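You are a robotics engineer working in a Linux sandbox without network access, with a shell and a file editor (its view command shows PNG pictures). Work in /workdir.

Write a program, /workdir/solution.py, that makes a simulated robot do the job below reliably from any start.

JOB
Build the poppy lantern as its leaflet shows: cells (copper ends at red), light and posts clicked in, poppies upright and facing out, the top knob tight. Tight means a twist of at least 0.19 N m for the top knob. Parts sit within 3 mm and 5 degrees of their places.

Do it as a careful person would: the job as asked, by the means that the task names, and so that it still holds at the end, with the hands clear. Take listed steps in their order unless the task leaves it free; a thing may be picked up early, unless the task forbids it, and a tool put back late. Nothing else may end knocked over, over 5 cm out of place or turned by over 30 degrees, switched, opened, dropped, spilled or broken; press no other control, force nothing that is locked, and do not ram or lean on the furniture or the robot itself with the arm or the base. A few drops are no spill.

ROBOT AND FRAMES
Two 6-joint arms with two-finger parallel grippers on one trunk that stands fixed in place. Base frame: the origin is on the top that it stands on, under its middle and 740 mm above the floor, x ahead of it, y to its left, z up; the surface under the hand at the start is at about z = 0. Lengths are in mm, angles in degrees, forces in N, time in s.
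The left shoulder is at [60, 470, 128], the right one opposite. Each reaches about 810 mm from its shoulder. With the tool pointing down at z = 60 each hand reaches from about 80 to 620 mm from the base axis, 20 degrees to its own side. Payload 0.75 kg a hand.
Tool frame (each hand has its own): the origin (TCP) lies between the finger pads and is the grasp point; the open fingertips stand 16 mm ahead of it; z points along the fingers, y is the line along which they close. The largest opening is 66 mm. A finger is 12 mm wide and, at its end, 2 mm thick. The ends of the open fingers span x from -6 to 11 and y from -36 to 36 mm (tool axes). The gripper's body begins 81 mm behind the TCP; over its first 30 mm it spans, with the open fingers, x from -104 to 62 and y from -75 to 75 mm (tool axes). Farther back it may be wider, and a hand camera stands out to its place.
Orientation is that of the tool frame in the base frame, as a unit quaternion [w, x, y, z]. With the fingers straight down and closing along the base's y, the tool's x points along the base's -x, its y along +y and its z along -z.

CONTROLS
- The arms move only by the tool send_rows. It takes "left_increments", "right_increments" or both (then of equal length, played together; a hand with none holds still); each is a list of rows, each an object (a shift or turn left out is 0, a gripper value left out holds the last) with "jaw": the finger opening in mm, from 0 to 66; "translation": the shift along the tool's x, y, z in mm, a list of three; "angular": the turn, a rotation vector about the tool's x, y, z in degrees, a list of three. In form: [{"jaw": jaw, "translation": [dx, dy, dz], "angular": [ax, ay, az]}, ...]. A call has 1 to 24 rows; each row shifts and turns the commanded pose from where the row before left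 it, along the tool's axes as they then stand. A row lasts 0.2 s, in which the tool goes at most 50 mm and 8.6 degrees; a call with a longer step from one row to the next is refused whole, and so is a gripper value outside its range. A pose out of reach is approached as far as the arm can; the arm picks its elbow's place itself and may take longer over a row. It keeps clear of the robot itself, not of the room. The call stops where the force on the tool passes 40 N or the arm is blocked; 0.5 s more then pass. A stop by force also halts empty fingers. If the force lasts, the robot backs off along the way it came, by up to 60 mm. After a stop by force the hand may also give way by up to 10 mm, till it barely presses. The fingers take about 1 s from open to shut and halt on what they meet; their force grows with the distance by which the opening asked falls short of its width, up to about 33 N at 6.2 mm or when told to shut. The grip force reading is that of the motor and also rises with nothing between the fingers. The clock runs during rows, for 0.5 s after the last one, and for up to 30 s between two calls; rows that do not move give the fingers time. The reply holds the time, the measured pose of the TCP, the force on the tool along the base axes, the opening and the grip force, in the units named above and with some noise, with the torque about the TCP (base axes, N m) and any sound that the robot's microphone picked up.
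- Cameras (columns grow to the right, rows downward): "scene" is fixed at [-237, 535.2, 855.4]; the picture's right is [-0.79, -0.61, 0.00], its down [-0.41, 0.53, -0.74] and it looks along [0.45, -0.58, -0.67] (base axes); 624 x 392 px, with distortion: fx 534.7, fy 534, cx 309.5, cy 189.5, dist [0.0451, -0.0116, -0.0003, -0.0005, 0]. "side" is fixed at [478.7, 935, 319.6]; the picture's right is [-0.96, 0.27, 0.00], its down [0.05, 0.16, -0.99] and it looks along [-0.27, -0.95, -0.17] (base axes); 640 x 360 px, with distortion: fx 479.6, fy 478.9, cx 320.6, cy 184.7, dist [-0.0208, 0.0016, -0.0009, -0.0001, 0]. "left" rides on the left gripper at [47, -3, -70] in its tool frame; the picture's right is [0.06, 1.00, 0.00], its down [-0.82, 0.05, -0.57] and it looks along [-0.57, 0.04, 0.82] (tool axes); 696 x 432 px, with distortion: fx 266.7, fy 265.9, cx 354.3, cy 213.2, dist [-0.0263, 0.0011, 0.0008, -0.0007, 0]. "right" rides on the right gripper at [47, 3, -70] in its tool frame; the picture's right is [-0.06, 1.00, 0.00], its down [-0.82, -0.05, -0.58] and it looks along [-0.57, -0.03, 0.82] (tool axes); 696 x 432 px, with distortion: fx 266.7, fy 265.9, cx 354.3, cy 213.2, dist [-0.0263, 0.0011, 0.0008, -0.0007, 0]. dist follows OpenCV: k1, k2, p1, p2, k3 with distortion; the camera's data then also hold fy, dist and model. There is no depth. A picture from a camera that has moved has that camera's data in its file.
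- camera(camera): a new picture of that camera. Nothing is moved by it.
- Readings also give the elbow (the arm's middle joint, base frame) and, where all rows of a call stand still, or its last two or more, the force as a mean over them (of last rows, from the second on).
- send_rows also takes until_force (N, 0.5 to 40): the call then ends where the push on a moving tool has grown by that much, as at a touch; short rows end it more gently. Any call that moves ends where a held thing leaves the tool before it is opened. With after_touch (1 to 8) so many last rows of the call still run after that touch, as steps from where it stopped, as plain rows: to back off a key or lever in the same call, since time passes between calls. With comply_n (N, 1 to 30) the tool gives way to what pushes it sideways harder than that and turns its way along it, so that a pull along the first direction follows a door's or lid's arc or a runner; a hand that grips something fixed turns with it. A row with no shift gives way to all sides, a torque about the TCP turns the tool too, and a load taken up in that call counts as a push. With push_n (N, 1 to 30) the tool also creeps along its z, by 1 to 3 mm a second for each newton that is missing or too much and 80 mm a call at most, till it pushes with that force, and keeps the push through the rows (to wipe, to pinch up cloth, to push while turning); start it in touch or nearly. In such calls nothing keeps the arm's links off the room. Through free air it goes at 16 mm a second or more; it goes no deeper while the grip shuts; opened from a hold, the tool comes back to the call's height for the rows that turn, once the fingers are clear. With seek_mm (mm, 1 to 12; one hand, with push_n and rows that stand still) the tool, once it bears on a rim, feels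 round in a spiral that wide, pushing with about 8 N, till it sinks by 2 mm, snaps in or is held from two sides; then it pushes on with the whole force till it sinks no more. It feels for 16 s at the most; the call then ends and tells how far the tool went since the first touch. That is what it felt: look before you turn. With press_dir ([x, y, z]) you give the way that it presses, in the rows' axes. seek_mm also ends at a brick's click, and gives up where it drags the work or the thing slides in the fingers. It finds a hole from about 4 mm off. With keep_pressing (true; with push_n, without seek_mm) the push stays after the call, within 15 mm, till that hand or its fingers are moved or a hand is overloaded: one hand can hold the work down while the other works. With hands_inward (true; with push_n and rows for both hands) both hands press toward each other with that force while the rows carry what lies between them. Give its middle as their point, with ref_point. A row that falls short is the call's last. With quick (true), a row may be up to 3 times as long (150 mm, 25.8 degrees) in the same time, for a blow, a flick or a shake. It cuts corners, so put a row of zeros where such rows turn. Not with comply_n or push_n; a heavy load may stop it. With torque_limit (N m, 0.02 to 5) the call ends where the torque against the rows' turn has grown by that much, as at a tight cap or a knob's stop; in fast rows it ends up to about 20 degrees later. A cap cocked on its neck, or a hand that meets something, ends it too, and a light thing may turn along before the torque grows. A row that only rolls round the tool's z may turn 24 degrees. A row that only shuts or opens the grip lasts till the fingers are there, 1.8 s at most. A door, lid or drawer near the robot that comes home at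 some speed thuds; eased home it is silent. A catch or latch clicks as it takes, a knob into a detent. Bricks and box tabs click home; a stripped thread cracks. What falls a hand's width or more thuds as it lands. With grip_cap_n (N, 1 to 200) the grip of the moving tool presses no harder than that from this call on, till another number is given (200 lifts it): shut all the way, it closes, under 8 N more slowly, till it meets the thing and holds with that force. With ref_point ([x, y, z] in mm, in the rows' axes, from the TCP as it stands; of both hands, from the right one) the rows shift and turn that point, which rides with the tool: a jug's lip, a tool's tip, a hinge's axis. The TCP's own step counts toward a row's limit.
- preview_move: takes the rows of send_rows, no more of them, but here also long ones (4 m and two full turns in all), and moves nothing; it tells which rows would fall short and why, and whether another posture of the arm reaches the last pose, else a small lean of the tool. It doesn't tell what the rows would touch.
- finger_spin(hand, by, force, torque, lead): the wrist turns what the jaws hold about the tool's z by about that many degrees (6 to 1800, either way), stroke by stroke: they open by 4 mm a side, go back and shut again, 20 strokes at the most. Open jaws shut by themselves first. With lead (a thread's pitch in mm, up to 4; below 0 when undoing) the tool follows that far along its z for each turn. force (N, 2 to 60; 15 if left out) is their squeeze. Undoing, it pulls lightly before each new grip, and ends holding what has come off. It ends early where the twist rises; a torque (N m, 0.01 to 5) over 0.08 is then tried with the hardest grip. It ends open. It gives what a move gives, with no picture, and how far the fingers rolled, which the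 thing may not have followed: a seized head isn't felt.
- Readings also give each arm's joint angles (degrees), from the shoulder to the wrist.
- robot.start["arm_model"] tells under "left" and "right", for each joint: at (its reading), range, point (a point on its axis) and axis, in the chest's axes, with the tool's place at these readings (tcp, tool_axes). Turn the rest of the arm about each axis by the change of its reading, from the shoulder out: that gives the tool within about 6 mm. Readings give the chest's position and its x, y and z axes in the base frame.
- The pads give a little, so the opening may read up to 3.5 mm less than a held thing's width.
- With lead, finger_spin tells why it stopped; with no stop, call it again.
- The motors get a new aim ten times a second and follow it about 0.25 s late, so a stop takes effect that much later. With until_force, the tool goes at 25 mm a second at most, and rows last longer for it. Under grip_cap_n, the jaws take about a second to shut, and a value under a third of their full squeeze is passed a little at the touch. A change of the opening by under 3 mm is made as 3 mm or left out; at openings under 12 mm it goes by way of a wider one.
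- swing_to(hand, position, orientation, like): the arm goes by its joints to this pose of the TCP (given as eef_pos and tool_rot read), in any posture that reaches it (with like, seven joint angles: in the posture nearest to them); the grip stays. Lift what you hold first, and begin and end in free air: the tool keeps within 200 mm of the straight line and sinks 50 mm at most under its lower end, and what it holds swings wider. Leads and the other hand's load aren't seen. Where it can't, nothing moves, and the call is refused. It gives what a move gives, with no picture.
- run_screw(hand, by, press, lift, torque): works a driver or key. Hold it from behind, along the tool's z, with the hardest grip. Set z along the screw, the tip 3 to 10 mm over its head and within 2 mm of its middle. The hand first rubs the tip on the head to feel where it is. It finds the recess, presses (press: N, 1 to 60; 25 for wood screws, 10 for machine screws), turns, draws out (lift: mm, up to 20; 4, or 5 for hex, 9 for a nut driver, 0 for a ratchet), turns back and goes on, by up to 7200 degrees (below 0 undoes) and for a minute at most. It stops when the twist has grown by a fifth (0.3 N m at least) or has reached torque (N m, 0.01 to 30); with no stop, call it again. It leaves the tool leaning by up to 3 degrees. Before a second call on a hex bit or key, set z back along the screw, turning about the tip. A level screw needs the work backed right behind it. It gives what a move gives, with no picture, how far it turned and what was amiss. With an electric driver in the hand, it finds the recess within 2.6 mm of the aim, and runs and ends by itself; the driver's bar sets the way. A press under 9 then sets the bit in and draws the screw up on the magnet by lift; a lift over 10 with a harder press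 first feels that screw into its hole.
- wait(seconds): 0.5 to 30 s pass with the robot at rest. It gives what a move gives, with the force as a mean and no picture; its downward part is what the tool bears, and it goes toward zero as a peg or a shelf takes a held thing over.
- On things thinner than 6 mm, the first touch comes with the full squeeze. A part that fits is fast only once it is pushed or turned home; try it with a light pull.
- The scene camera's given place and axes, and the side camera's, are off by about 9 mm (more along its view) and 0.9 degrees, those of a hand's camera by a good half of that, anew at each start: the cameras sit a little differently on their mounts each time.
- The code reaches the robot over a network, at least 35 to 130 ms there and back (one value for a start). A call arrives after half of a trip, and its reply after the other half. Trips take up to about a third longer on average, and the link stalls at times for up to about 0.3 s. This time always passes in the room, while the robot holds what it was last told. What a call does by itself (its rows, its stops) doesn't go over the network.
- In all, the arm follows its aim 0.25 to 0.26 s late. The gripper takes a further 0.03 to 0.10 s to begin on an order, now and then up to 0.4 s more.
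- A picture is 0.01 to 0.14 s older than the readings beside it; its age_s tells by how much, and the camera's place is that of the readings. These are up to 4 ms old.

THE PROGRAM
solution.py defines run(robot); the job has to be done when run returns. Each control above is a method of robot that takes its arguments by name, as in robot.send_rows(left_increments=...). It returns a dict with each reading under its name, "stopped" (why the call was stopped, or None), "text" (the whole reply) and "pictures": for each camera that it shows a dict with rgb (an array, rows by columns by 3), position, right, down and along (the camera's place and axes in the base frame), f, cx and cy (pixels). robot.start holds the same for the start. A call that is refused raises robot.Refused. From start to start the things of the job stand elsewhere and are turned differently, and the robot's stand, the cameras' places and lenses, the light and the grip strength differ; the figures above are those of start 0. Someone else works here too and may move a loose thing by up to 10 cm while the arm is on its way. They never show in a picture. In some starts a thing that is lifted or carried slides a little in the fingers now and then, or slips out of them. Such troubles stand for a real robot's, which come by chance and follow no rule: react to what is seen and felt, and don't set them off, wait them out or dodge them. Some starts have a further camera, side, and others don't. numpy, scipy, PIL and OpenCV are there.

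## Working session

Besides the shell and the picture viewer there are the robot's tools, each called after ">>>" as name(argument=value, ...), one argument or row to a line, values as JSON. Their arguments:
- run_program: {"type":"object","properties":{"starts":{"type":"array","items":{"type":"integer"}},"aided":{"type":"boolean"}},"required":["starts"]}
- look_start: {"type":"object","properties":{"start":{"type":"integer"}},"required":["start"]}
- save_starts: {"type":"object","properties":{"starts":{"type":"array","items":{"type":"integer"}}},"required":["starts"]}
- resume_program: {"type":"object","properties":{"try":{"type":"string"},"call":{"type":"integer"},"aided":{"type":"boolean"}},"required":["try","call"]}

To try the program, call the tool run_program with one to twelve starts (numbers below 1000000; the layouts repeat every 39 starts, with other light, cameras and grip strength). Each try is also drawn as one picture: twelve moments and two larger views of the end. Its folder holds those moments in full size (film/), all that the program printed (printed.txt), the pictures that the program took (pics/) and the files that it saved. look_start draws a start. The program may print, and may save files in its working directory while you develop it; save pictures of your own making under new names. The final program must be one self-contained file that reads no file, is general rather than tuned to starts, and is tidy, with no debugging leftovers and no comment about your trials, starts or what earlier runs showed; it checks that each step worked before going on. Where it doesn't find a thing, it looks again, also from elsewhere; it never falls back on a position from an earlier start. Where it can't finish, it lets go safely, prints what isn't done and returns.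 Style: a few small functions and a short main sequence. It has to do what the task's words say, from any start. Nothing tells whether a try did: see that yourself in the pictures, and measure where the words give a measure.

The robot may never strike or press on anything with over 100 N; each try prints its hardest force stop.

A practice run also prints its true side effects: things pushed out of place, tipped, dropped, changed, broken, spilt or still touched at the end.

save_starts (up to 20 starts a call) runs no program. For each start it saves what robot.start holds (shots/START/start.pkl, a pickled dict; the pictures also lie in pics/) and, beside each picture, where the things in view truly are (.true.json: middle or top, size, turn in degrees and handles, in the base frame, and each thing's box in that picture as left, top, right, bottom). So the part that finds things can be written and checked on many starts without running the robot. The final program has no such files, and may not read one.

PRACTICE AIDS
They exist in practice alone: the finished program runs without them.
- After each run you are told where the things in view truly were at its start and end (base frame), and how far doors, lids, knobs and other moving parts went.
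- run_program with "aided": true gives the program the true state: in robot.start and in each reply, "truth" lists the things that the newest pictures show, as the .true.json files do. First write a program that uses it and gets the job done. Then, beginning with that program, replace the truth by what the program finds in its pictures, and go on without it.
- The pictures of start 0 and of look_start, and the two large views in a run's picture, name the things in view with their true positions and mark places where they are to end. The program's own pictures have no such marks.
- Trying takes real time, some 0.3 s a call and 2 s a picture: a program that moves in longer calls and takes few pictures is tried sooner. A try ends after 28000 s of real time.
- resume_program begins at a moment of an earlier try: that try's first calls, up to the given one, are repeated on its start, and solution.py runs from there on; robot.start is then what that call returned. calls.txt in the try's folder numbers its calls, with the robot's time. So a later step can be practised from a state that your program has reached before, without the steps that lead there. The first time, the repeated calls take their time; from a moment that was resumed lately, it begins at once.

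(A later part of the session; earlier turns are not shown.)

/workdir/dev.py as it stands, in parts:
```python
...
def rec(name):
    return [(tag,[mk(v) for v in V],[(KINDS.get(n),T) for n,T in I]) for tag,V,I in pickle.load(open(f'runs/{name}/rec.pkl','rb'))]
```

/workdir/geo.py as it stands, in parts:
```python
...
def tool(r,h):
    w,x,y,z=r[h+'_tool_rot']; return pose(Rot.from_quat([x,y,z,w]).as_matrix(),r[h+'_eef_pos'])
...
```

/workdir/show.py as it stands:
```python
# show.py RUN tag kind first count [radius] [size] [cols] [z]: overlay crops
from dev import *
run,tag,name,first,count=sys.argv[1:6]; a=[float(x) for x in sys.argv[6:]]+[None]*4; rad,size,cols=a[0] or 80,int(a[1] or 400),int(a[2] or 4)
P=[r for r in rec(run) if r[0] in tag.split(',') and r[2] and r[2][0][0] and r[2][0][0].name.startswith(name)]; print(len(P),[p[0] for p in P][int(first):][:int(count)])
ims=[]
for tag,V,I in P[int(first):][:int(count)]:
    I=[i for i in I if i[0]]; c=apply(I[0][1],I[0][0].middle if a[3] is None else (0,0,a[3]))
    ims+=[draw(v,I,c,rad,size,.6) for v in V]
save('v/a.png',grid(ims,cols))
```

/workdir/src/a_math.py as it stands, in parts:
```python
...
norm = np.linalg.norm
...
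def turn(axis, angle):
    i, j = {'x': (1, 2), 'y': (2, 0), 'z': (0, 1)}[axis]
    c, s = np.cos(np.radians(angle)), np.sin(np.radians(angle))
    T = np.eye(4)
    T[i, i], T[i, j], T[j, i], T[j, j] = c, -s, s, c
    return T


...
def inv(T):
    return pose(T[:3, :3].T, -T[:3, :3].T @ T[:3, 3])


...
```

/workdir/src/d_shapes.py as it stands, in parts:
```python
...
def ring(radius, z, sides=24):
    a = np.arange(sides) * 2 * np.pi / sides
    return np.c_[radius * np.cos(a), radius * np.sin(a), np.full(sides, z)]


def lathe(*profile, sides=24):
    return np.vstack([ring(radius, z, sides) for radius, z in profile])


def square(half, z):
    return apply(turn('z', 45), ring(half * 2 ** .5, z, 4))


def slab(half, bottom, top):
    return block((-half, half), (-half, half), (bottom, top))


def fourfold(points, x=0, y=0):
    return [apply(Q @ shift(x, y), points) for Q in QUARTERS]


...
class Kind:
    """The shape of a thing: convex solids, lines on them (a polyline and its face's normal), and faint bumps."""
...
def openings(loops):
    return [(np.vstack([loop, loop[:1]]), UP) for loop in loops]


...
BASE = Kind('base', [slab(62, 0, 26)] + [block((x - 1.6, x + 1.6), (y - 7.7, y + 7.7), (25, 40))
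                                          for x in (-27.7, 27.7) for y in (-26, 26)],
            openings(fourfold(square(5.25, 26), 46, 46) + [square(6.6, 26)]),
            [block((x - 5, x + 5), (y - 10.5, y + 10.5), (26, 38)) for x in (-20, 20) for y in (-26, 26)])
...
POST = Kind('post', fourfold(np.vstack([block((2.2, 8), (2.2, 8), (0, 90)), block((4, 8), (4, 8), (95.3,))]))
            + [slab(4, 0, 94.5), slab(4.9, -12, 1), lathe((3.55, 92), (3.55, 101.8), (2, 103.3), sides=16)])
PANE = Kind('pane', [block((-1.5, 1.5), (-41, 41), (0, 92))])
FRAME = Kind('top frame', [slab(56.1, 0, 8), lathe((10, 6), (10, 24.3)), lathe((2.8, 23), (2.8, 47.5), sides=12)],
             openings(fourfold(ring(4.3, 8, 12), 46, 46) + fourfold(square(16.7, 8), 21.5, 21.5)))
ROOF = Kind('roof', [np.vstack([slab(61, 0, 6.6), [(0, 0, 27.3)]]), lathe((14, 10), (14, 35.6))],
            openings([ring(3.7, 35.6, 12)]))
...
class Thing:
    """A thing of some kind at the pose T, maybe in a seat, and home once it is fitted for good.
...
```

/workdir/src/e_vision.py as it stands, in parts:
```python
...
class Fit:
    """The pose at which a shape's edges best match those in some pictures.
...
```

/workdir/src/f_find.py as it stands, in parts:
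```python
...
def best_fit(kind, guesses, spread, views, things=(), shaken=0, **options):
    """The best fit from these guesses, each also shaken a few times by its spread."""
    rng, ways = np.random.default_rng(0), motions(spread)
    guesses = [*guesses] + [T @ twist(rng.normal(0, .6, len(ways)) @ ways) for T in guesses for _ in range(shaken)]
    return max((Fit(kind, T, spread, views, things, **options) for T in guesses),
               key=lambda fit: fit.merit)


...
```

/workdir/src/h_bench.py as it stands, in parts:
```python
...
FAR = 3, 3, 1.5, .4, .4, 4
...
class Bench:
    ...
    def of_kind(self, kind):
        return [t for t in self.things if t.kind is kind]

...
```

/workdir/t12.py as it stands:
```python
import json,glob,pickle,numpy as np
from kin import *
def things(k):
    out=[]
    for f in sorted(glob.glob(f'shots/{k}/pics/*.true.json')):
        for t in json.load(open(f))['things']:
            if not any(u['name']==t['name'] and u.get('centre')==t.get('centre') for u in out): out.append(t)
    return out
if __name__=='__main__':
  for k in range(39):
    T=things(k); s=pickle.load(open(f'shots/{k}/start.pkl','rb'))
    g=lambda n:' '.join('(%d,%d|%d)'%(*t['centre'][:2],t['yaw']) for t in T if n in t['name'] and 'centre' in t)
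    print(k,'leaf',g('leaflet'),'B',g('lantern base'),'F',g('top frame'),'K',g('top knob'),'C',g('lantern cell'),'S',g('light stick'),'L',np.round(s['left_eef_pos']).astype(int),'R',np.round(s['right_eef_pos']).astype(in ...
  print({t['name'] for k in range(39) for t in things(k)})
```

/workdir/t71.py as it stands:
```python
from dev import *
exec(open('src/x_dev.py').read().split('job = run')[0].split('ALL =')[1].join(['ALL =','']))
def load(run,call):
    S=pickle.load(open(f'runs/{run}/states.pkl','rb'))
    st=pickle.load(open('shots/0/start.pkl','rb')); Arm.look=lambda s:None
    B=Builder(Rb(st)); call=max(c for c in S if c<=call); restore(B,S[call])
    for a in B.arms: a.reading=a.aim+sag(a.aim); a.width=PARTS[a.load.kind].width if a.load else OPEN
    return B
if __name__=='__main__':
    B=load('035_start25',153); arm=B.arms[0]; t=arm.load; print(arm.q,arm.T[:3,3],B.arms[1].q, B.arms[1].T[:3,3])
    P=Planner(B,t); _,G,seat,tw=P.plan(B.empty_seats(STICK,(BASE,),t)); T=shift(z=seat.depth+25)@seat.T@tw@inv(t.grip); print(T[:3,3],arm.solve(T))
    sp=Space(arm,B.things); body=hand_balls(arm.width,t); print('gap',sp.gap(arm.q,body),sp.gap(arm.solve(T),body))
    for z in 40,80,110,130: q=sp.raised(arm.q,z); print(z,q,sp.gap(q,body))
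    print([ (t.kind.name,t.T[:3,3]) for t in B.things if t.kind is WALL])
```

View /workdir/v/a.png

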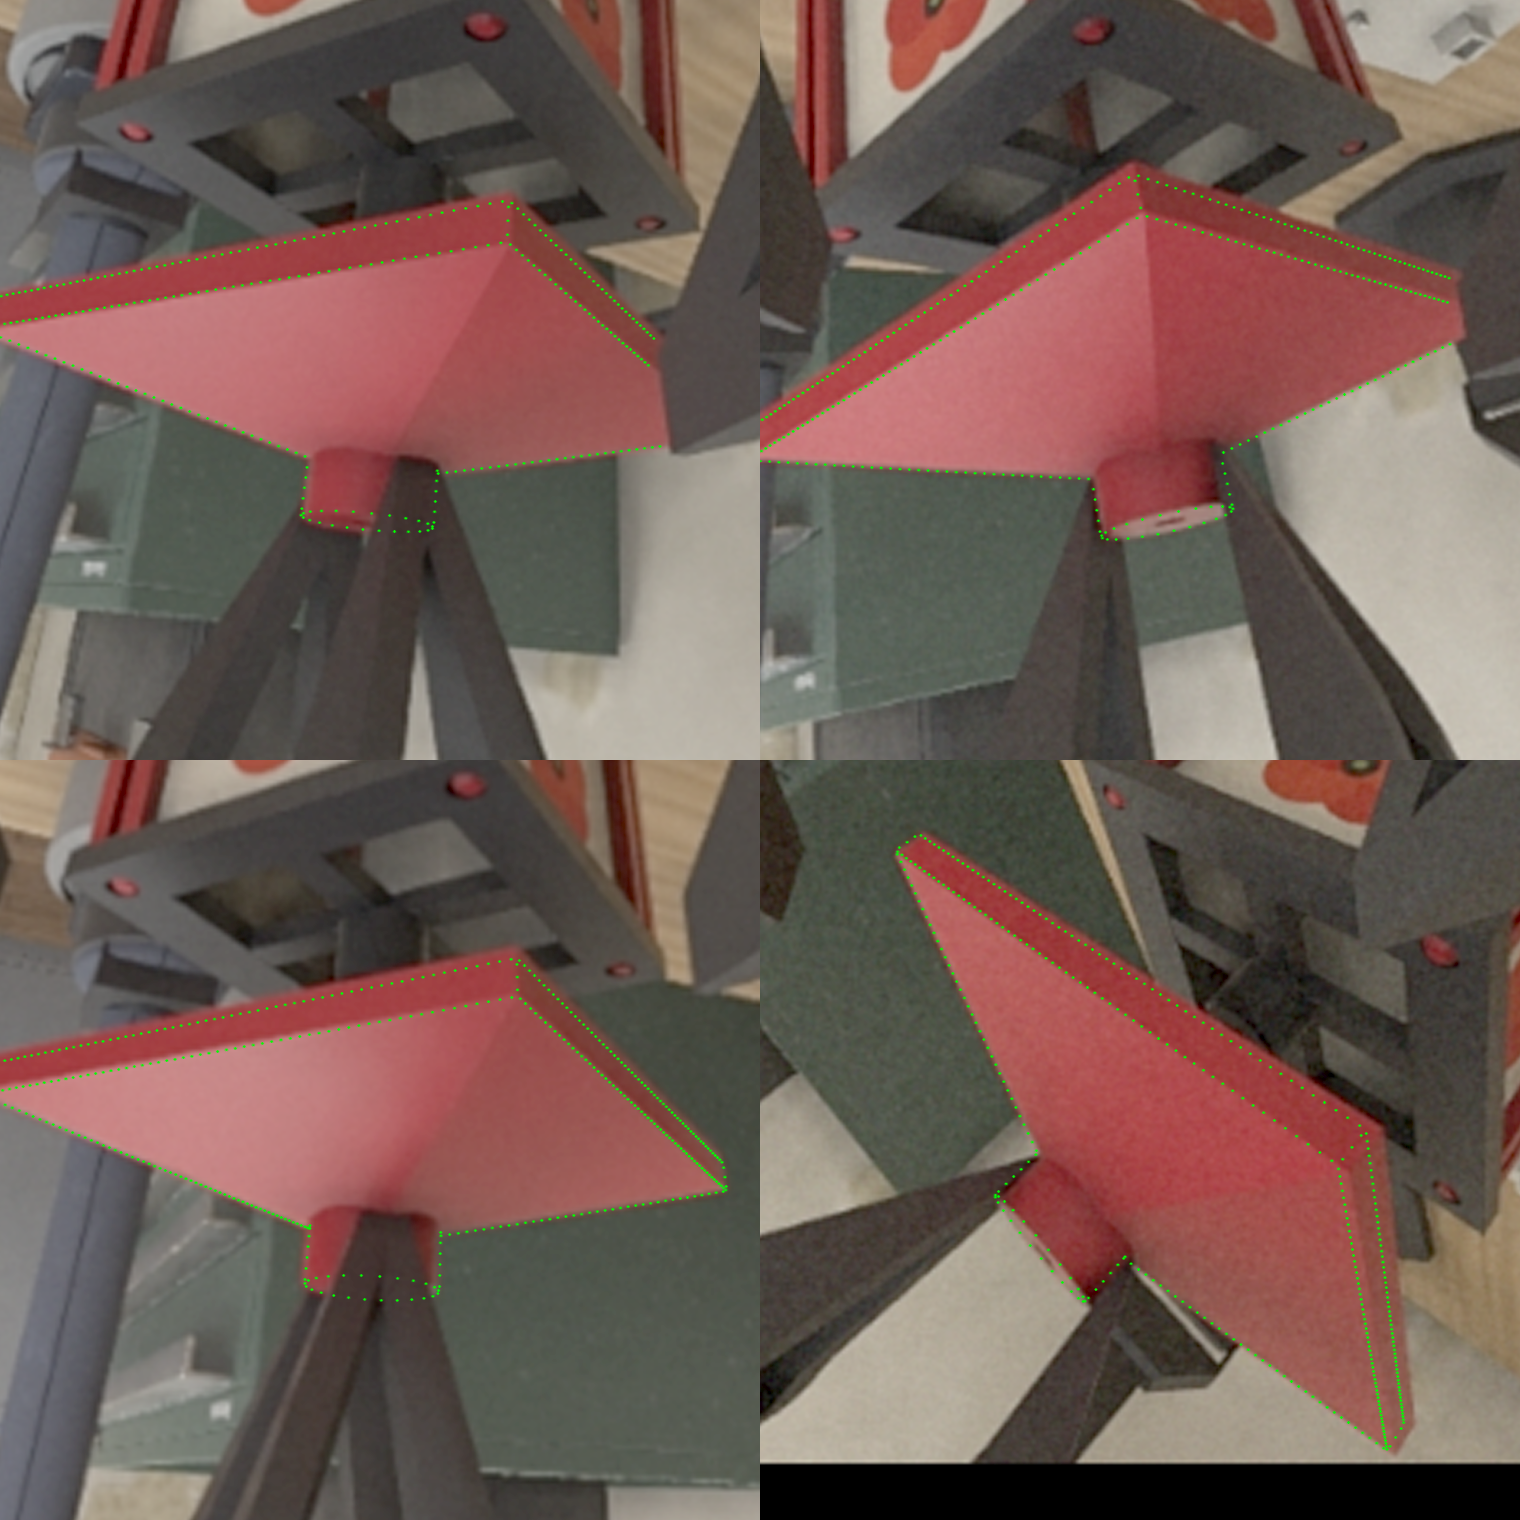

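```bash
cd /workdir; cat > t75.py <<'E'
from dev import *
import glob
D=[]
for r in sorted(glob.glob('runs/02[67]_*')+glob.glob('runs/035_*')):
    R=rec(r[5:]); 
    for (tag0,V0,I0),(tag,V,I) in zip(R,R[1:]):
        if tag0=='sight' and tag=='grip' and I[0][0] is ROOF and len(V)==2: D.append((V,I[0][1],[Thing(k,P) for k,P in I0 if k]))
    del R
def ev(half=61,t=6.6,apex=27.3,rb=14,hb=35.6,z0=0,ridge=False,show=False):
    K=Kind('roof',[np.vstack([slab(half,z0,t),[(0,0,apex)]]),lathe((rb,10),(rb,hb))],openings([ring(3.7,hb,12)]))
    out=[]
    for (w,o),T,things in D:
        g=o.load[0][1]; o.load=[(K,g)]
        own=Fit(K,T,(2,.3,2,.4,2,1),[o],things,slack=.15); own=Fit(K,own.T,(2,.3,2,.4,2,1),[o],things,slack=.15)
        hand=[Thing(o.fingers,o.tool)]
        wf=Fit(K,own.T,(2,2,2,.6,.6,.6),[w],things+hand,slack=.01); wf=Fit(K,wf.T,(2,2,2,.6,.6,.6),[w],things+hand,(4,2.5,2),slack=.01)
        d=wf.T[:3,3]-own.T[:3,3]; dirn=(own.T[:3,3]-w.T[:3,3]); dirn/=norm(dirn)
        out.append((own.score,wf.score,d@dirn,norm(d-dirn*(d@dirn)),d[2]))
    out=np.array(out); print(half,t,apex,rb,hb,z0,'mean',out.mean(0).round(3),'sd',out.std(0)[2:].round(2),flush=True)
if __name__=='__main__':
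    ev()
    for z0 in -1,-1.5,-2: ev(z0=z0)
    for half in 61.5,62,62.5: ev(half=half,z0=-1); ev(half=half)
E
python t75.py
```

```text
61 6.6 27.3 14 35.6 0 mean [ 0.76  0.62 -1.66  1.3  -0.06] sd [1.82 0.46 0.79]
61 6.6 27.3 14 35.6 -1 mean [ 0.76  0.74 -1.01  1.25 -0.22] sd [0.99 0.49 0.79]
61 6.6 27.3 14 35.6 -1.5 mean [ 0.76  0.76 -0.03  1.21 -0.39] sd [0.88 0.44 0.81]
61 6.6 27.3 14 35.6 -2 mean [ 0.76  0.73  0.97  1.19 -0.56] sd [0.92 0.45 0.82]
61.5 6.6 27.3 14 35.6 -1 mean [0.74 0.74 0.33 1.23 0.21] sd [0.96 0.56 0.84]
61.5 6.6 27.3 14 35.6 0 mean [ 0.74  0.61 -0.65  1.24  0.42] sd [1.94 0.59 0.82]
62 6.6 27.3 14 35.6 -1 mean [0.71 0.73 1.57 1.75 0.7 ] sd [0.97 0.79 0.91]
62 6.6 27.3 14 35.6 0 mean [0.71 0.6  0.36 1.65 0.96] sd [2.02 0.87 0.86]
62.5 6.6 27.3 14 35.6 -1 mean [0.69 0.66 0.25 2.39 1.45] sd [4.64 0.91 1.35]
62.5 6.6 27.3 14 35.6 0 mean [ 0.69  0.58 -0.28  2.27  1.74] sd [3.73 0.94 1.22]
```

```bash
cd /workdir; cat > t76.py <<'E'
from t75 import *
for apex in 26,26.7,28,28.7: ev(z0=-1.5,apex=apex)
for rb in 13.5,14.5: ev(z0=-1.5,rb=rb)
for hb in 35,36.2: ev(z0=-1.5,hb=hb)
for t in 6,7.2: ev(z0=-1.5,t=t)
for h in 60.5,60.8,61.2: ev(z0=-1.4,half=h)
E
python t76.py; cat > t77.py <<'E'
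from dev import *
import glob
D=[]
for r in sorted(glob.glob('runs/02[67]_*')+glob.glob('runs/035_*')):
    R=rec(r[5:]); 
    for (tag0,V0,I0),(tag,V,I) in zip(R,R[1:]):
        if tag0=='sight' and tag=='grip' and I[0][0] is FRAME and len(V)==2 and r[-7:]!='start25': D.append((V,I[0][1],[Thing(k,P) for k,P in I0 if k]))
    del R
def ev(**k):
    p=dict(half=56.1,z0=0,t=8,rh=10,hh=24.3,rs=2.8,hs=47.5,ro=4.3,c=46,wh=16.7,wc=21.5); p.update(k); globals().update({'_'+a:b for a,b in p.items()})
    K=Kind('top frame', [slab(_half, _z0, _t), lathe((_rh, 6), (_rh, _hh)), lathe((_rs, 23), (_rs, _hs), sides=12)],
             openings(fourfold(ring(_ro, _t, 12), _c, _c) + fourfold(square(_wh, _t), _wc, _wc)))
    out=[]
    for (w,o),T,things in D:
        g=o.load[0][1]; o.load=[(K,g)]
        own=Fit(K,T,(2,.3,2,.4,2,1),[o],things,slack=.15); own=Fit(K,own.T,(2,.3,2,.4,2,1),[o],things,slack=.15)
        hand=[Thing(o.fingers,o.tool)]
        wf=Fit(K,own.T,(2,2,2,.6,.6,.6),[w],things+hand,slack=.01); wf=Fit(K,wf.T,(2,2,2,.6,.6,.6),[w],things+hand,(4,2.5,2),slack=.01)
        d=wf.T[:3,3]-own.T[:3,3]; dirn=(own.T[:3,3]-w.T[:3,3]); dirn/=norm(dirn)
        out.append((own.score,wf.score,d@dirn,norm(d-dirn*(d@dirn)),d[2],*(o.tool[:3,:3].T@d)[:2]))
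    out=np.array(out); print(k,'mean',out.mean(0).round(3),'sd',out.std(0)[2:].round(2),flush=True)
ev()
for k,vs in dict(half=(55.8,56.4),z0=(-.7,.7),rh=(9.5,10.5),ro=(3.9,4.7),wh=(16.3,17.1),wc=(21.1,21.9),c=(45.7,46.3)).items():
    for v in vs: ev(**{k:v})
E
python t77.py
```

```text
61 6.6 26 14 35.6 -1.5 mean [ 0.76  0.74 -0.5   1.2  -0.09] sd [1.05 0.45 0.88]
61 6.6 26.7 14 35.6 -1.5 mean [ 0.76  0.76 -0.27  1.2  -0.23] sd [0.91 0.43 0.84]
61 6.6 28 14 35.6 -1.5 mean [ 0.76  0.75  0.27  1.22 -0.57] sd [0.94 0.47 0.79]
61 6.6 28.7 14 35.6 -1.5 mean [ 0.76  0.74  0.64  1.25 -0.77] sd [1.2  0.51 0.8 ]
61 6.6 27.3 13.5 35.6 -1.5 mean [ 0.68  0.76 -0.06  1.21 -0.4 ] sd [0.93 0.44 0.8 ]
61 6.6 27.3 14.5 35.6 -1.5 mean [ 0.71  0.75  0.01  1.22 -0.37] sd [0.86 0.43 0.81]
61 6.6 27.3 14 35 -1.5 mean [ 0.75  0.75 -0.14  1.23 -0.38] sd [0.87 0.44 0.77]
61 6.6 27.3 14 36.2 -1.5 mean [ 0.76  0.75  0.12  1.19 -0.37] sd [0.88 0.45 0.82]
61 6 27.3 14 35.6 -1.5 mean [ 0.76  0.72 -0.68  1.23 -0.36] sd [0.99 0.5  0.79]
61 7.2 27.3 14 35.6 -1.5 mean [ 0.74  0.71  0.71  1.18 -0.4 ] sd [0.9  0.45 0.83]
60.5 6.6 27.3 14 35.6 -1.4 mean [ 0.76  0.76 -1.61  1.63 -0.75] sd [0.94 0.7  0.78]
60.8 6.6 27.3 14 35.6 -1.4 mean [ 0.76  0.76 -0.77  1.34 -0.51] sd [0.91 0.51 0.79]
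61.2 6.6 27.3 14 35.6 -1.4 mean [ 0.76  0.76  0.33  1.17 -0.18] sd [0.88 0.43 0.82]
{} mean [ 0.63  0.65  0.5   0.89 -0.15  0.51 -0.39] sd [0.72 0.42 0.53 0.73 0.71]
{'half': 55.8} mean [ 0.58  0.65 -0.33  0.85 -0.14 -0.25 -0.07] sd [0.62 0.45 0.49 0.74 0.75]
{'half': 56.4} mean [ 0.63  0.66  1.23  1.01 -0.07  1.14 -0.72] sd [1.03 0.48 0.54 0.96 0.9 ]
{'z0': -0.7} mean [ 0.63  0.63  1.75  0.91 -0.49  1.34 -0.72] sd [1.42 0.46 0.63 1.32 1.2 ]
{'z0': 0.7} mean [ 0.63  0.63 -0.82  0.83  0.23 -0.39  0.  ] sd [1.17 0.38 0.53 0.86 1.28]
{'rh': 9.5} mean [ 0.6   0.65  0.51  0.86 -0.14  0.5  -0.4 ] sd [0.78 0.43 0.57 0.73 0.7 ]
{'rh': 10.5} mean [ 0.61  0.66  0.46  0.87 -0.12  0.48 -0.37] sd [0.73 0.4  0.54 0.7  0.69]
{'ro': 3.9} mean [ 0.61  0.65  0.5   0.92 -0.1   0.55 -0.4 ] sd [0.77 0.44 0.59 0.72 0.74]
{'ro': 4.7} mean [ 0.61  0.65  0.49  0.9  -0.12  0.51 -0.4 ] sd [0.82 0.45 0.64 0.75 0.73]
{'wh': 16.3} mean [ 0.59  0.66  0.36  0.87 -0.16  0.27 -0.4 ] sd [0.8  0.48 0.64 0.79 0.68]
{'wh': 17.1} mean [ 0.5   0.64  0.7   0.92 -0.29  0.59 -0.24] sd [0.68 0.48 0.79 0.72 0.64]
{'wc': 21.1} mean [ 0.58  0.65  0.36  0.88 -0.17  0.34 -0.35] sd [0.78 0.47 0.64 0.74 0.71]
{'wc': 21.9} mean [ 0.52  0.64  0.58  0.96 -0.17  0.53 -0.41] sd [0.76 0.48 0.7  0.79 0.7 ]
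{'c': 45.7} mean [ 0.61  0.65  0.48  0.9  -0.1   0.53 -0.39] sd [0.8  0.41 0.58 0.74 0.73]
{'c': 46.3} mean [ 0.62  0.66  0.52  0.91 -0.13  0.52 -0.41] sd [0.77 0.42 0.54 0.76 0.73]
```

```bash
cd /workdir; grep -v '^ *$' runs/035_start25/printed.txt | awk '/call 664/{f=1} f' | cut -c1-250 | sed -n '12,40p'; python show.py 035_start25 lost,placed top 0 1 110 500 3
```

```text
 down [0.25 0.2 0.01] [0.33 0.17 0.7 ] F [2.7 0.5 4.7] w 31.8 0.2
 CALL 673 send_rows None 46 N 2
 shut [0.25 0.2 0.01] [0.53 -0.13 -0.1 ] F [3.8 1. 7.2] w 20.3 33.0
 CALL 674 send_rows None 46 N 2
 up [-0.4 0.73 -0.04] [-2.14 -1.57 -3.16] F [0.2 0.3 -8.7] w 20.3 32.8
 grip 0.71 314.97 [-0.42 0.13 0.1 -0.06 -0.08 -0.14]
 fine 0.71 314.97 [-0.43 0.11 0.1 -0.07 -0.09 -0.14]
PLACE lean 1.02 True call 675
 CALL 676 send_rows None 46 N 2
 CALL 677 send_rows None 46 N 2
 CALL 678 send_rows None 46 N 2
 CALL 679 send_rows None 46 N 2
 CALL 680 send_rows None 46 N 2
 locate base 0.71 672.51 [-0.11 0.3 -0.27 -0.24 -0.11 0.3 ]
 anchor left 0.71 674.29 [0.12 0.03 0.11 -0.07 -0.01 0. ]
 anchor right 0 0 [0. 0. 0. 0. 0. 0.]
 grip 0.55 607.29 [-0.19 0.16 0.08 0.03 -0.33 -0.29]
 fine 0.55 608.03 [-0.18 0.24 0.05 0.06 -0.3 -0.27]
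 CALL 683 send_rows None 46 N 2
 CALL 684 send_rows None 46 N 2
 settle [0.22 -0.35 0.22] [-0.04 0.07 -0.14 0. 0.24 -0.3 ]
 CALL 685 send_rows None 46 N 2
 settle [-0.3 0.21 -0.58] [0.02 -0.09 0.24 0.04 -0.31 0.33]
 CALL 686 send_rows None 46 N 2
 z 8.5 [-0.1 -0.09 0.32] [0.37 0.07 9.08] F [0.7 1.3 5.5] w 20.3 33.4
 CALL 687 send_rows None 46 N 2
 z 5.5 [-0.01 -0.02 0.48] [0.57 0.46 6.68] F [2.6 8.1 10.3] w 20.3 32.9
 CALL 688 send_rows None 46 N 2
 z 2.5 [0.3 -0.08 0.75] [1.16 0.66 5.4 ] F [2.9 7.9 13.6] w 20.6 32.8
1 ['lost']
```

View /workdir/v/a.png

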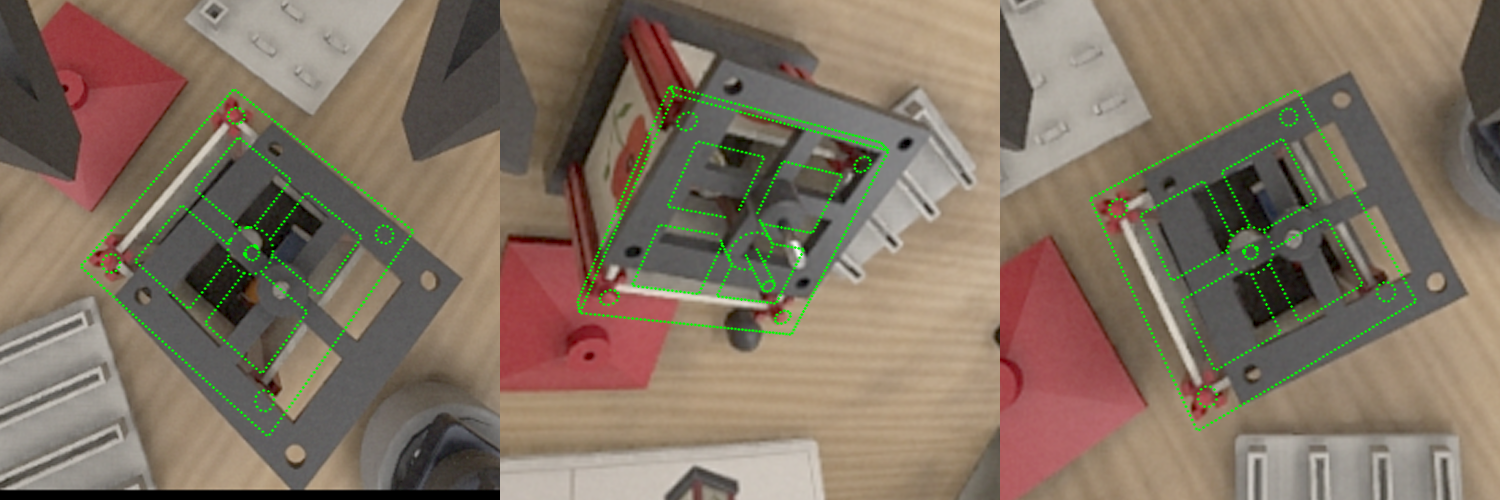

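```bash
cd /workdir; grep -v '^ *$' runs/035_start25/printed.txt | awk '/call 664/{f=1} f' | grep -v 'None 46 N 2$' | cut -c1-450 | sed -n '26,40p'; grep -h ' seek' runs/02[4-7]*/printed.txt runs/035*/printed.txt | python -c "
import sys,re,numpy as np
R=[[float(x) for x in re.findall(r'-?\d+\.?\d*',l)] for l in sys.stdin if l.startswith(' seek')]
R=np.array([r[:10] for r in R]); print(len(R)); 
for lo,hi in (-9,3.5),(3.5,30):
  k=(R[:,5]>lo)&(R[:,5]<=hi); print(k.sum(),np.sort(np.hypot(R[k,3],R[k,4]))[-12:].round(1))
"
```

```text
 wide 0.58 547.6 [-4.8 1.27 0.09 -0.06 0.22 -5.94]
 locate top frame 0.34 924.61 [2.98 2.59 0.58 -0.27 -0.53 -0.54]
 wide 0.37 919.04 [2.9 -4.96 3.15 -0.18 -0.31 -2.42]
 locate top frame 0.38 1137.38 [2.28 5.99 1.21 -0.15 0.12 -1.66]
 wide 0.4 1147.55 [3.1 18.27 2.82 0.34 0.13 -2.63]
Setback: the top frame is not where it was.
 locate base 0.67 2253.44 [-0.49 0.04 0.85 1.01 0.06 -0.24]
 locate stand 0.75 764.95 [-2.16 -2.19 -0.32 0.19 -0.04 -0.07]
 locate rack 0.72 895.24 [-1.36 0.74 -0.36 -0.19 0. 0.14]
 find roof 0.98 0.72 [351.9 -64.71 0.33]
 find roof 0.6 0.39 [314.18 -64.87 -0.13]
 find roof 0.6 0.34 [351.99 -102.15 -0.52]
 find knob 0.9 0.76 [351.88 51.63 -0.75]
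 find knob 0.7 0.31 [569.96 -580.86 -0.24]
 find knob 0.69 0.32 [523.65 -583.17 -0.04]
171
114 [2.4 2.5 2.6 2.7 2.7 2.9 2.9 3.2 3.3 4.2 4.9 6. ]
57 [ 6.6  7.3  7.5  7.6  8.4  8.6 10.6 10.8 10.9 11.2 11.4 15.5]
```

```bash
cd /workdir; grep -v '^ *$' runs/035_start25/printed.txt | awk '/call 664/{f=1} f' | grep -v 'None 46 N 2$' | cut -c1-450 | sed -n '19,26p'; grep -A3 '^689\|^690\|^ *690' runs/035_start25/calls.txt | cut -c1-300 | head; grep -h 'sank\|feel' runs/035*/printed.txt | cut -c1-260 | sed 's/CALL [0-9]*//; s/[0-9.-]\+/N/g' | sort | uniq -c | sort -rn | head -12
```

```text
 z 8.5 [-0.1 -0.09 0.32] [0.37 0.07 9.08] F [0.7 1.3 5.5] w 20.3 33.4
 z 5.5 [-0.01 -0.02 0.48] [0.57 0.46 6.68] F [2.6 8.1 10.3] w 20.3 32.9
 z 2.5 [0.3 -0.08 0.75] [1.16 0.66 5.4 ] F [2.9 7.9 13.6] w 20.6 32.8
 CALL 690 send_rows None [-3.2, -3.9, 0.3] 46 N 2
 seek [0.45 -1.53 -2.52] [-1.18 -4.03 -1.71] F [7. -11.2 5.8] w 20.3 32.4
 open [0.57 -1.3 -1.53] [-6.52 -2.63 -1.72] F [8.8 -1.3 11. ] w 31.1 0.0
 locate base 0.45 443.05 [-5.39 1.09 -0.44 -0.08 -0.05 -2.06]
 wide 0.58 547.6 [-4.8 1.27 0.09 -0.06 0.22 -5.94]
689 1483.5 s send_rows
690 1501.3 s send_rows
691 1502.9 s send_rows
692 1505.7 s send_rows
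693 1506.4 s swing_to
     19   send_rows stopped in row N (right hand): it sank and bears again, or iasured one [N, N, N] snap
      4   send_rows stopped in row N (right hand): it sank and bears again, or iasured one [N, N, N] snap N N N
      2   send_rows stopped in row N (right hand): it sank and bears again, or iasured one [N, N, N]
```

```bash
cd /workdir; grep -H 'slipped\|left the\|leaves\|thud' runs/0[1-3]*/printed.txt | cut -c1-200 | head -20; grep -h 'Setback' runs/02[4-9]*/printed.txt runs/03*/printed.txt | sort | uniq -c | sort -rn; grep -H 'TRUTH moved' runs/02[4-7]*/printed.txt runs/035*/printed.txt | python -c "
import sys,re,numpy as np
for l in sys.stdin:
    n=[float(x) for x in re.findall(r'-?\d+\.?\d*',l.split('moved')[1])]
    if np.hypot(n[0]-n[3],n[1]-n[4])>22: print(l.strip().replace('/printed.txt:TRUTH moved','')[5:130])
" | head -40
```

```text
runs/017_start13/printed.txt:   CALL 365 send_rows None {'heard': 'thud, thud, thud'}
runs/019_start4/printed.txt: CALL 917 finger_spin the grip shut on nothing thud 170.0 2
runs/019_start4/printed.txt:TEXT time_s: 1675.5 heard: thud fingers rolled: 170.0 strokes: 2 stopped: the grip shut on nothing
runs/026_start6/printed.txt: CALL 517 send_rows stopped in row 8 (right hand): the held thing left the tool;
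runs/027_start12/printed.txt: CALL 729 send_rows None thud
runs/035_start10/printed.txt: CALL 510 send_rows None thud
     14 Setback: the right arm could not follow.
     10 Setback: the rack is not where it was.
     10 Setback: the base is not where it was.
      9 Setback: no grasp takes the light stick on.
      9 Setback: a top frame was not found.
      7 Setback: the light stick is not where it was.
      7 Setback: the knob is not where it was.
      6 Setback: the cell does not go in.
      4 Setback: the left arm could not follow.
      4 Setback: row 1 steps farther than a row can; nothing moved.
      3 Setback: the pane is not where it was.
      3 Setback: the pane does not go in.
      3 Setback: the light stick does not go in.
      3 Setback: no grasp takes the pane on.
      3 Setback: no grasp takes the cell on.
      3 Setback: a light stick was not found.
      2 Setback: the right arm has no free way.
      2 Setback: the cell is not where it was.
      2 Setback: a knob was not found.
      1 Setback: the top frame is not where it was.
      1 Setback: the fingers missed the light stick.
      1 Setback: something holds the left arm back.
      1 Setback: no grasp takes the knob on.
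      1 Setback: a roof was not found.
024_start4 lantern cell [74. -254. 7.] -> [39. -255. 7.] tilt 101 call 75
027_start12 top knob [378. 51. 15.] -> [329. 47. 13.] tilt 90 call 731
035_start10 lantern base [237. -47. 21.] -> [221. -69. 21.] tilt 0 call 512
035_start10 poppy pane [205. -14. 74.] -> [147. -267. 2.] tilt 90 call 512
035_start10 panel rack [117. -50. 142.] -> [124. 53. 10.] tilt 0 call 534
```

```bash
cd /workdir; grep -B14 -A14 'held thing left' runs/026_start6/printed.txt | cut -c1-220; ./pr.sh 026_start6
```

```text
 z 5.5 [0.03 0.09 0.25] [-0.57 -0.11 5.6 ] F [0.1 2.2 4.9] w 20.5 28.0
 z 2.5 [0.19 0.05 0.25] [-0.37 -0.01 3.58] F [1.7 2.3 4.3] w 20.5 27.8
 z -0.5 [0.03 0.09 0.24] [-0.57 -0.01 0.5 ] F [0.8 2.2 4.9] w 20.5 28.0
 z -3.5 [0.19 0.05 0.24] [-0.46 0.09 -1.12] F [1.7 6.6 12.5] w 20.5 28.1
 open [-0.23 0.06 0.24] [-0.66 -0.21 -3.26] F [-0.2 -3.2 1.1] w 32.5 0.1
 locate base 0.73 622.1 [0.25 0.15 -0.14 -0.02 -0.15 0.01]
 locate top frame 0.69 730.17 [0.66 0.13 0.35 -0.04 0.22 0.01]
 placed 1 1 [0.66 0.13 0.35 -0.04 0.22 0.01]
PICK roof right lean 0.23 True call 508
 locate roof 0.76 175.5 [0.08 -0.31 0.7 -0.32 -0.04 -0.13]
 settle [0.02 -0.07 0.68] [-0.01 -0.2 0.22 0.01 -0.2 -0.15]
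 locate roof 0.76 235.23 [-0.11 -0.08 0.16 0.03 0.04 0.05]
 down [-0.1 -0.05 -0.21] [-0.11 0.2 2.13] F [2.1 1.2 4.9] w 39.5 0.1
 shut [-0. 0.2 -0.21] [-0.82 0.22 0.55] F [-2.4 -4.2 4.3] w 26.8 27.6
 CALL 517 send_rows stopped in row 8 (right hand): the held thing left the tool;
Setback: the right arm could not follow.
 locate base 0.71 1757.14 [0.19 -0.6 0.71 -0.22 0.4 -0.09]
 locate stand 0.76 813.52 [-1.19 -1.8 -0.35 0.15 0.65 -0.17]
 locate rack 0.73 455.83 [-0.79 -0.15 -0.82 -0.19 0.3 0.38]
 find roof 0.99 0.75 [344.61 -41.63 -0.13]
 find knob 0.97 0.76 [297.16 107.76 -0.84]
 find knob 0.88 0.52 [209.33 0.71 -0.08]
 find knob 0.71 0 [126. 67. 0.]
wall [200. -621. 450.] 0.0 [0. 0. 1.] 0.0
beyond [475. 500. 140.] 0.0 [0. 0. 1.] 0.0
base [158.68 -10.02 20.11] 179.56 [-0. -0. 1.] 0.0
stand [227.51 -231.16 9.05] -9.93 [0. -0. 1.] 0.0
rack [191.08 130.52 8.53] -2.51 [-0.01 -0. 1. ] 0.0
leaflet [544.65 -11.72 126.79] 0.16 [0.48 -0.01 0.88] 0.0
== 026_start6 |71 cell R11 >7 * @-2 |101 cell R22 >7 * @-2 |133 light R28 >59 * @-3 |165 post R0 >0 * seek-3 @-4 |191 post R0 >0 * @-1 |218 post R0 >0 seek9 seek6 <BLOCKED> >0 S72(7,2) * @-0 |270 post R0 >1 * @-3 |299 pane L2 >0 @1 |342 pane L3 >1 @0 |383 pane L2 W68(5,1) >0 S73(9,1) g73(9,1) @0 |434 pane R30 r73(3,1) >30 @-0 |477 top R0 >0 @-3 |508 roof R0 <CALL 517 send_rows stopped in row 8 (right hand): the held thing left the tool;> <Setback: the right arm could not follow.> |542 roof R0 >0 @-1 |574 knob L0 >0 @-3 |606 tight L0........ M0.36 @-5  
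```

```bash
cd /workdir; cat > t78.py <<'E'
from t71 import *
import glob,re
for r in sorted(glob.glob('runs/035_*')+glob.glob('runs/027_*')):
    R=rec(r[5:]); S=pickle.load(open(r+'/states.pkl','rb')); out=''
    calls=[int(l.split()[-1]) for l in open(r+'/printed.txt') if l.startswith('PICK p')]
    pairs=[(a,b) for a,b in zip(R,R[1:]) if a[0]=='pick' and b[0]=='grip' and b[2][0][0] in(PANE,POST)]
    for (_,V0,I0),(_,V,I) in pairs:
        kind,T0=I0[0]; T1=I[0][1]
        best=None
        for c in calls:
            B=load(r[5:],c)
            for t in B.of_kind(kind):
                if t.seat and t.seat.carrier and not t.home and norm(t.T[:3,3]-T0[:3,3])<14: best=B,t
        if not best: continue
        B,t=best; car=t.seat.carrier; B.things.remove(t); bl=[x for x in B.things if x is not car]
        if car.kind is BASE: continue
        f0=best_fit(car.kind,[car.T],FAR,V0,bl,shaken=8); C=f0.T
        stay=best_fit(car.kind,[C],FAR,V,bl,shaken=8)
        up=T1@inv(T0)@C
        gs=[T1@turn('y',a)@inv(T0)@C for a in (-6,-3,0,3,6)]
        came=best_fit(car.kind,gs,(3,3,3,1,2,2),V,[],shaken=1)
        out+=' %s %d/%d:%d/%d'%(kind.name[1],100*stay.score,stay.seen,100*came.score,came.seen)
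    print(r[5:],out,flush=True)
E
python t78.py
```

```text
027_start0  o 72/200:33/253 o 72/210:31/286 o 78/172:42/148 o 78/170:38/174 a 68/411:38/738 a 68/487:39/683 a 68/509:36/582 a 54/689:40/726
027_start1  o 73/179:36/273 o 74/207:25/274 o 72/240:26/277 o 75/266:30/283 a 68/459:37/866 a 58/601:38/813 a 68/802:35/870 a 74/892:38/912
027_start11  o 72/212:33/244 o 77/148:49/177 o 78/161:50/131 o 77/162:39/164 a 48/694:36/639 a 57/508:30/640 a 73/403:34/498 a 74/444:32/512 a 75/425:35/474 a 64/209:30/366 a 69/370:35/536
027_start12  o 68/165:37/262 o 76/141:42/127 o 71/237:31/269 o 78/161:39/159 a 75/228:34/667 a 73/338:41/523 a 73/368:38/536 a 74/328:37/371
027_start3  o 68/168:38/274 o 77/211:46/153 o 78/169:41/135 o 78/168:43/168 a 70/386:31/683 a 69/524:38/723 a 63/689:35/741 a 75/569:32/634
027_start4  o 73/197:36/258 o 78/139:48/127 o 78/131:48/116 o 78/156:41/151 a 73/333:36/571 a 65/425:42/491 a 68/625:40/589 a 74/644:47/484
027_start5  o 71/197:35/266 o 76/213:46/217 o 78/178:49/154 o 78/168:40/168 a 72/365:35/594 a 71/517:37/538 a 71/441:30/487 a 72/534:30/675
027_start8 
035_start10  o 72/205:36/256 o 78/136:53/121 o 73/226:36/266 o 78/155:44/180 a 63/444:29/839 a 49/444:21/743 a 35/648:62/869
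035_start20  o 73/177:48/198 o 72/202:30/279 o 73/237:24/270 o 75/265:33/281 a 71/416:31/733 a 69/542:34/730 a 70/730:37/708 a 71/856:41/816
035_start25  o 71/201:31/249 o 75/221:48/212 o 78/184:41/162 o 78/171:38/174 a 63/517:34/774 a 64/447:28/709 a 67/496:35/733 a 70/532:30/652
035_start30  o 73/171:35/273 o 76/218:47/189 o 79/182:42/165 o 75/265:35/283 a 49/797:34/741 a 69/557:33/710 a 71/484:38/534 a 76/294:35/375 a 68/850:38/806
035_start32 
035_start37  o 73/174:34/275 o 75/210:24/277 o 78/192:40/173 o 78/172:31/179 a 62/362:31/776 a 65/437:27/639 a 74/485:28/640
035_start7  o 73/203:31/257 o 77/141:46/152 o 78/140:48/124 o 78/157:42/197 a 42/610:32/660 a 54/341:30/479 a 68/249:32/331 a 74/284:31/359 a 74/587:34/668
035_start8  o 69/166:34/266 o 77/182:43/157 o 78/165:39/136 o 74/259:28/279 a 69/424:33/702 a 69/506:32/641 a 72/667:34/595 a 74/761:36/697
```

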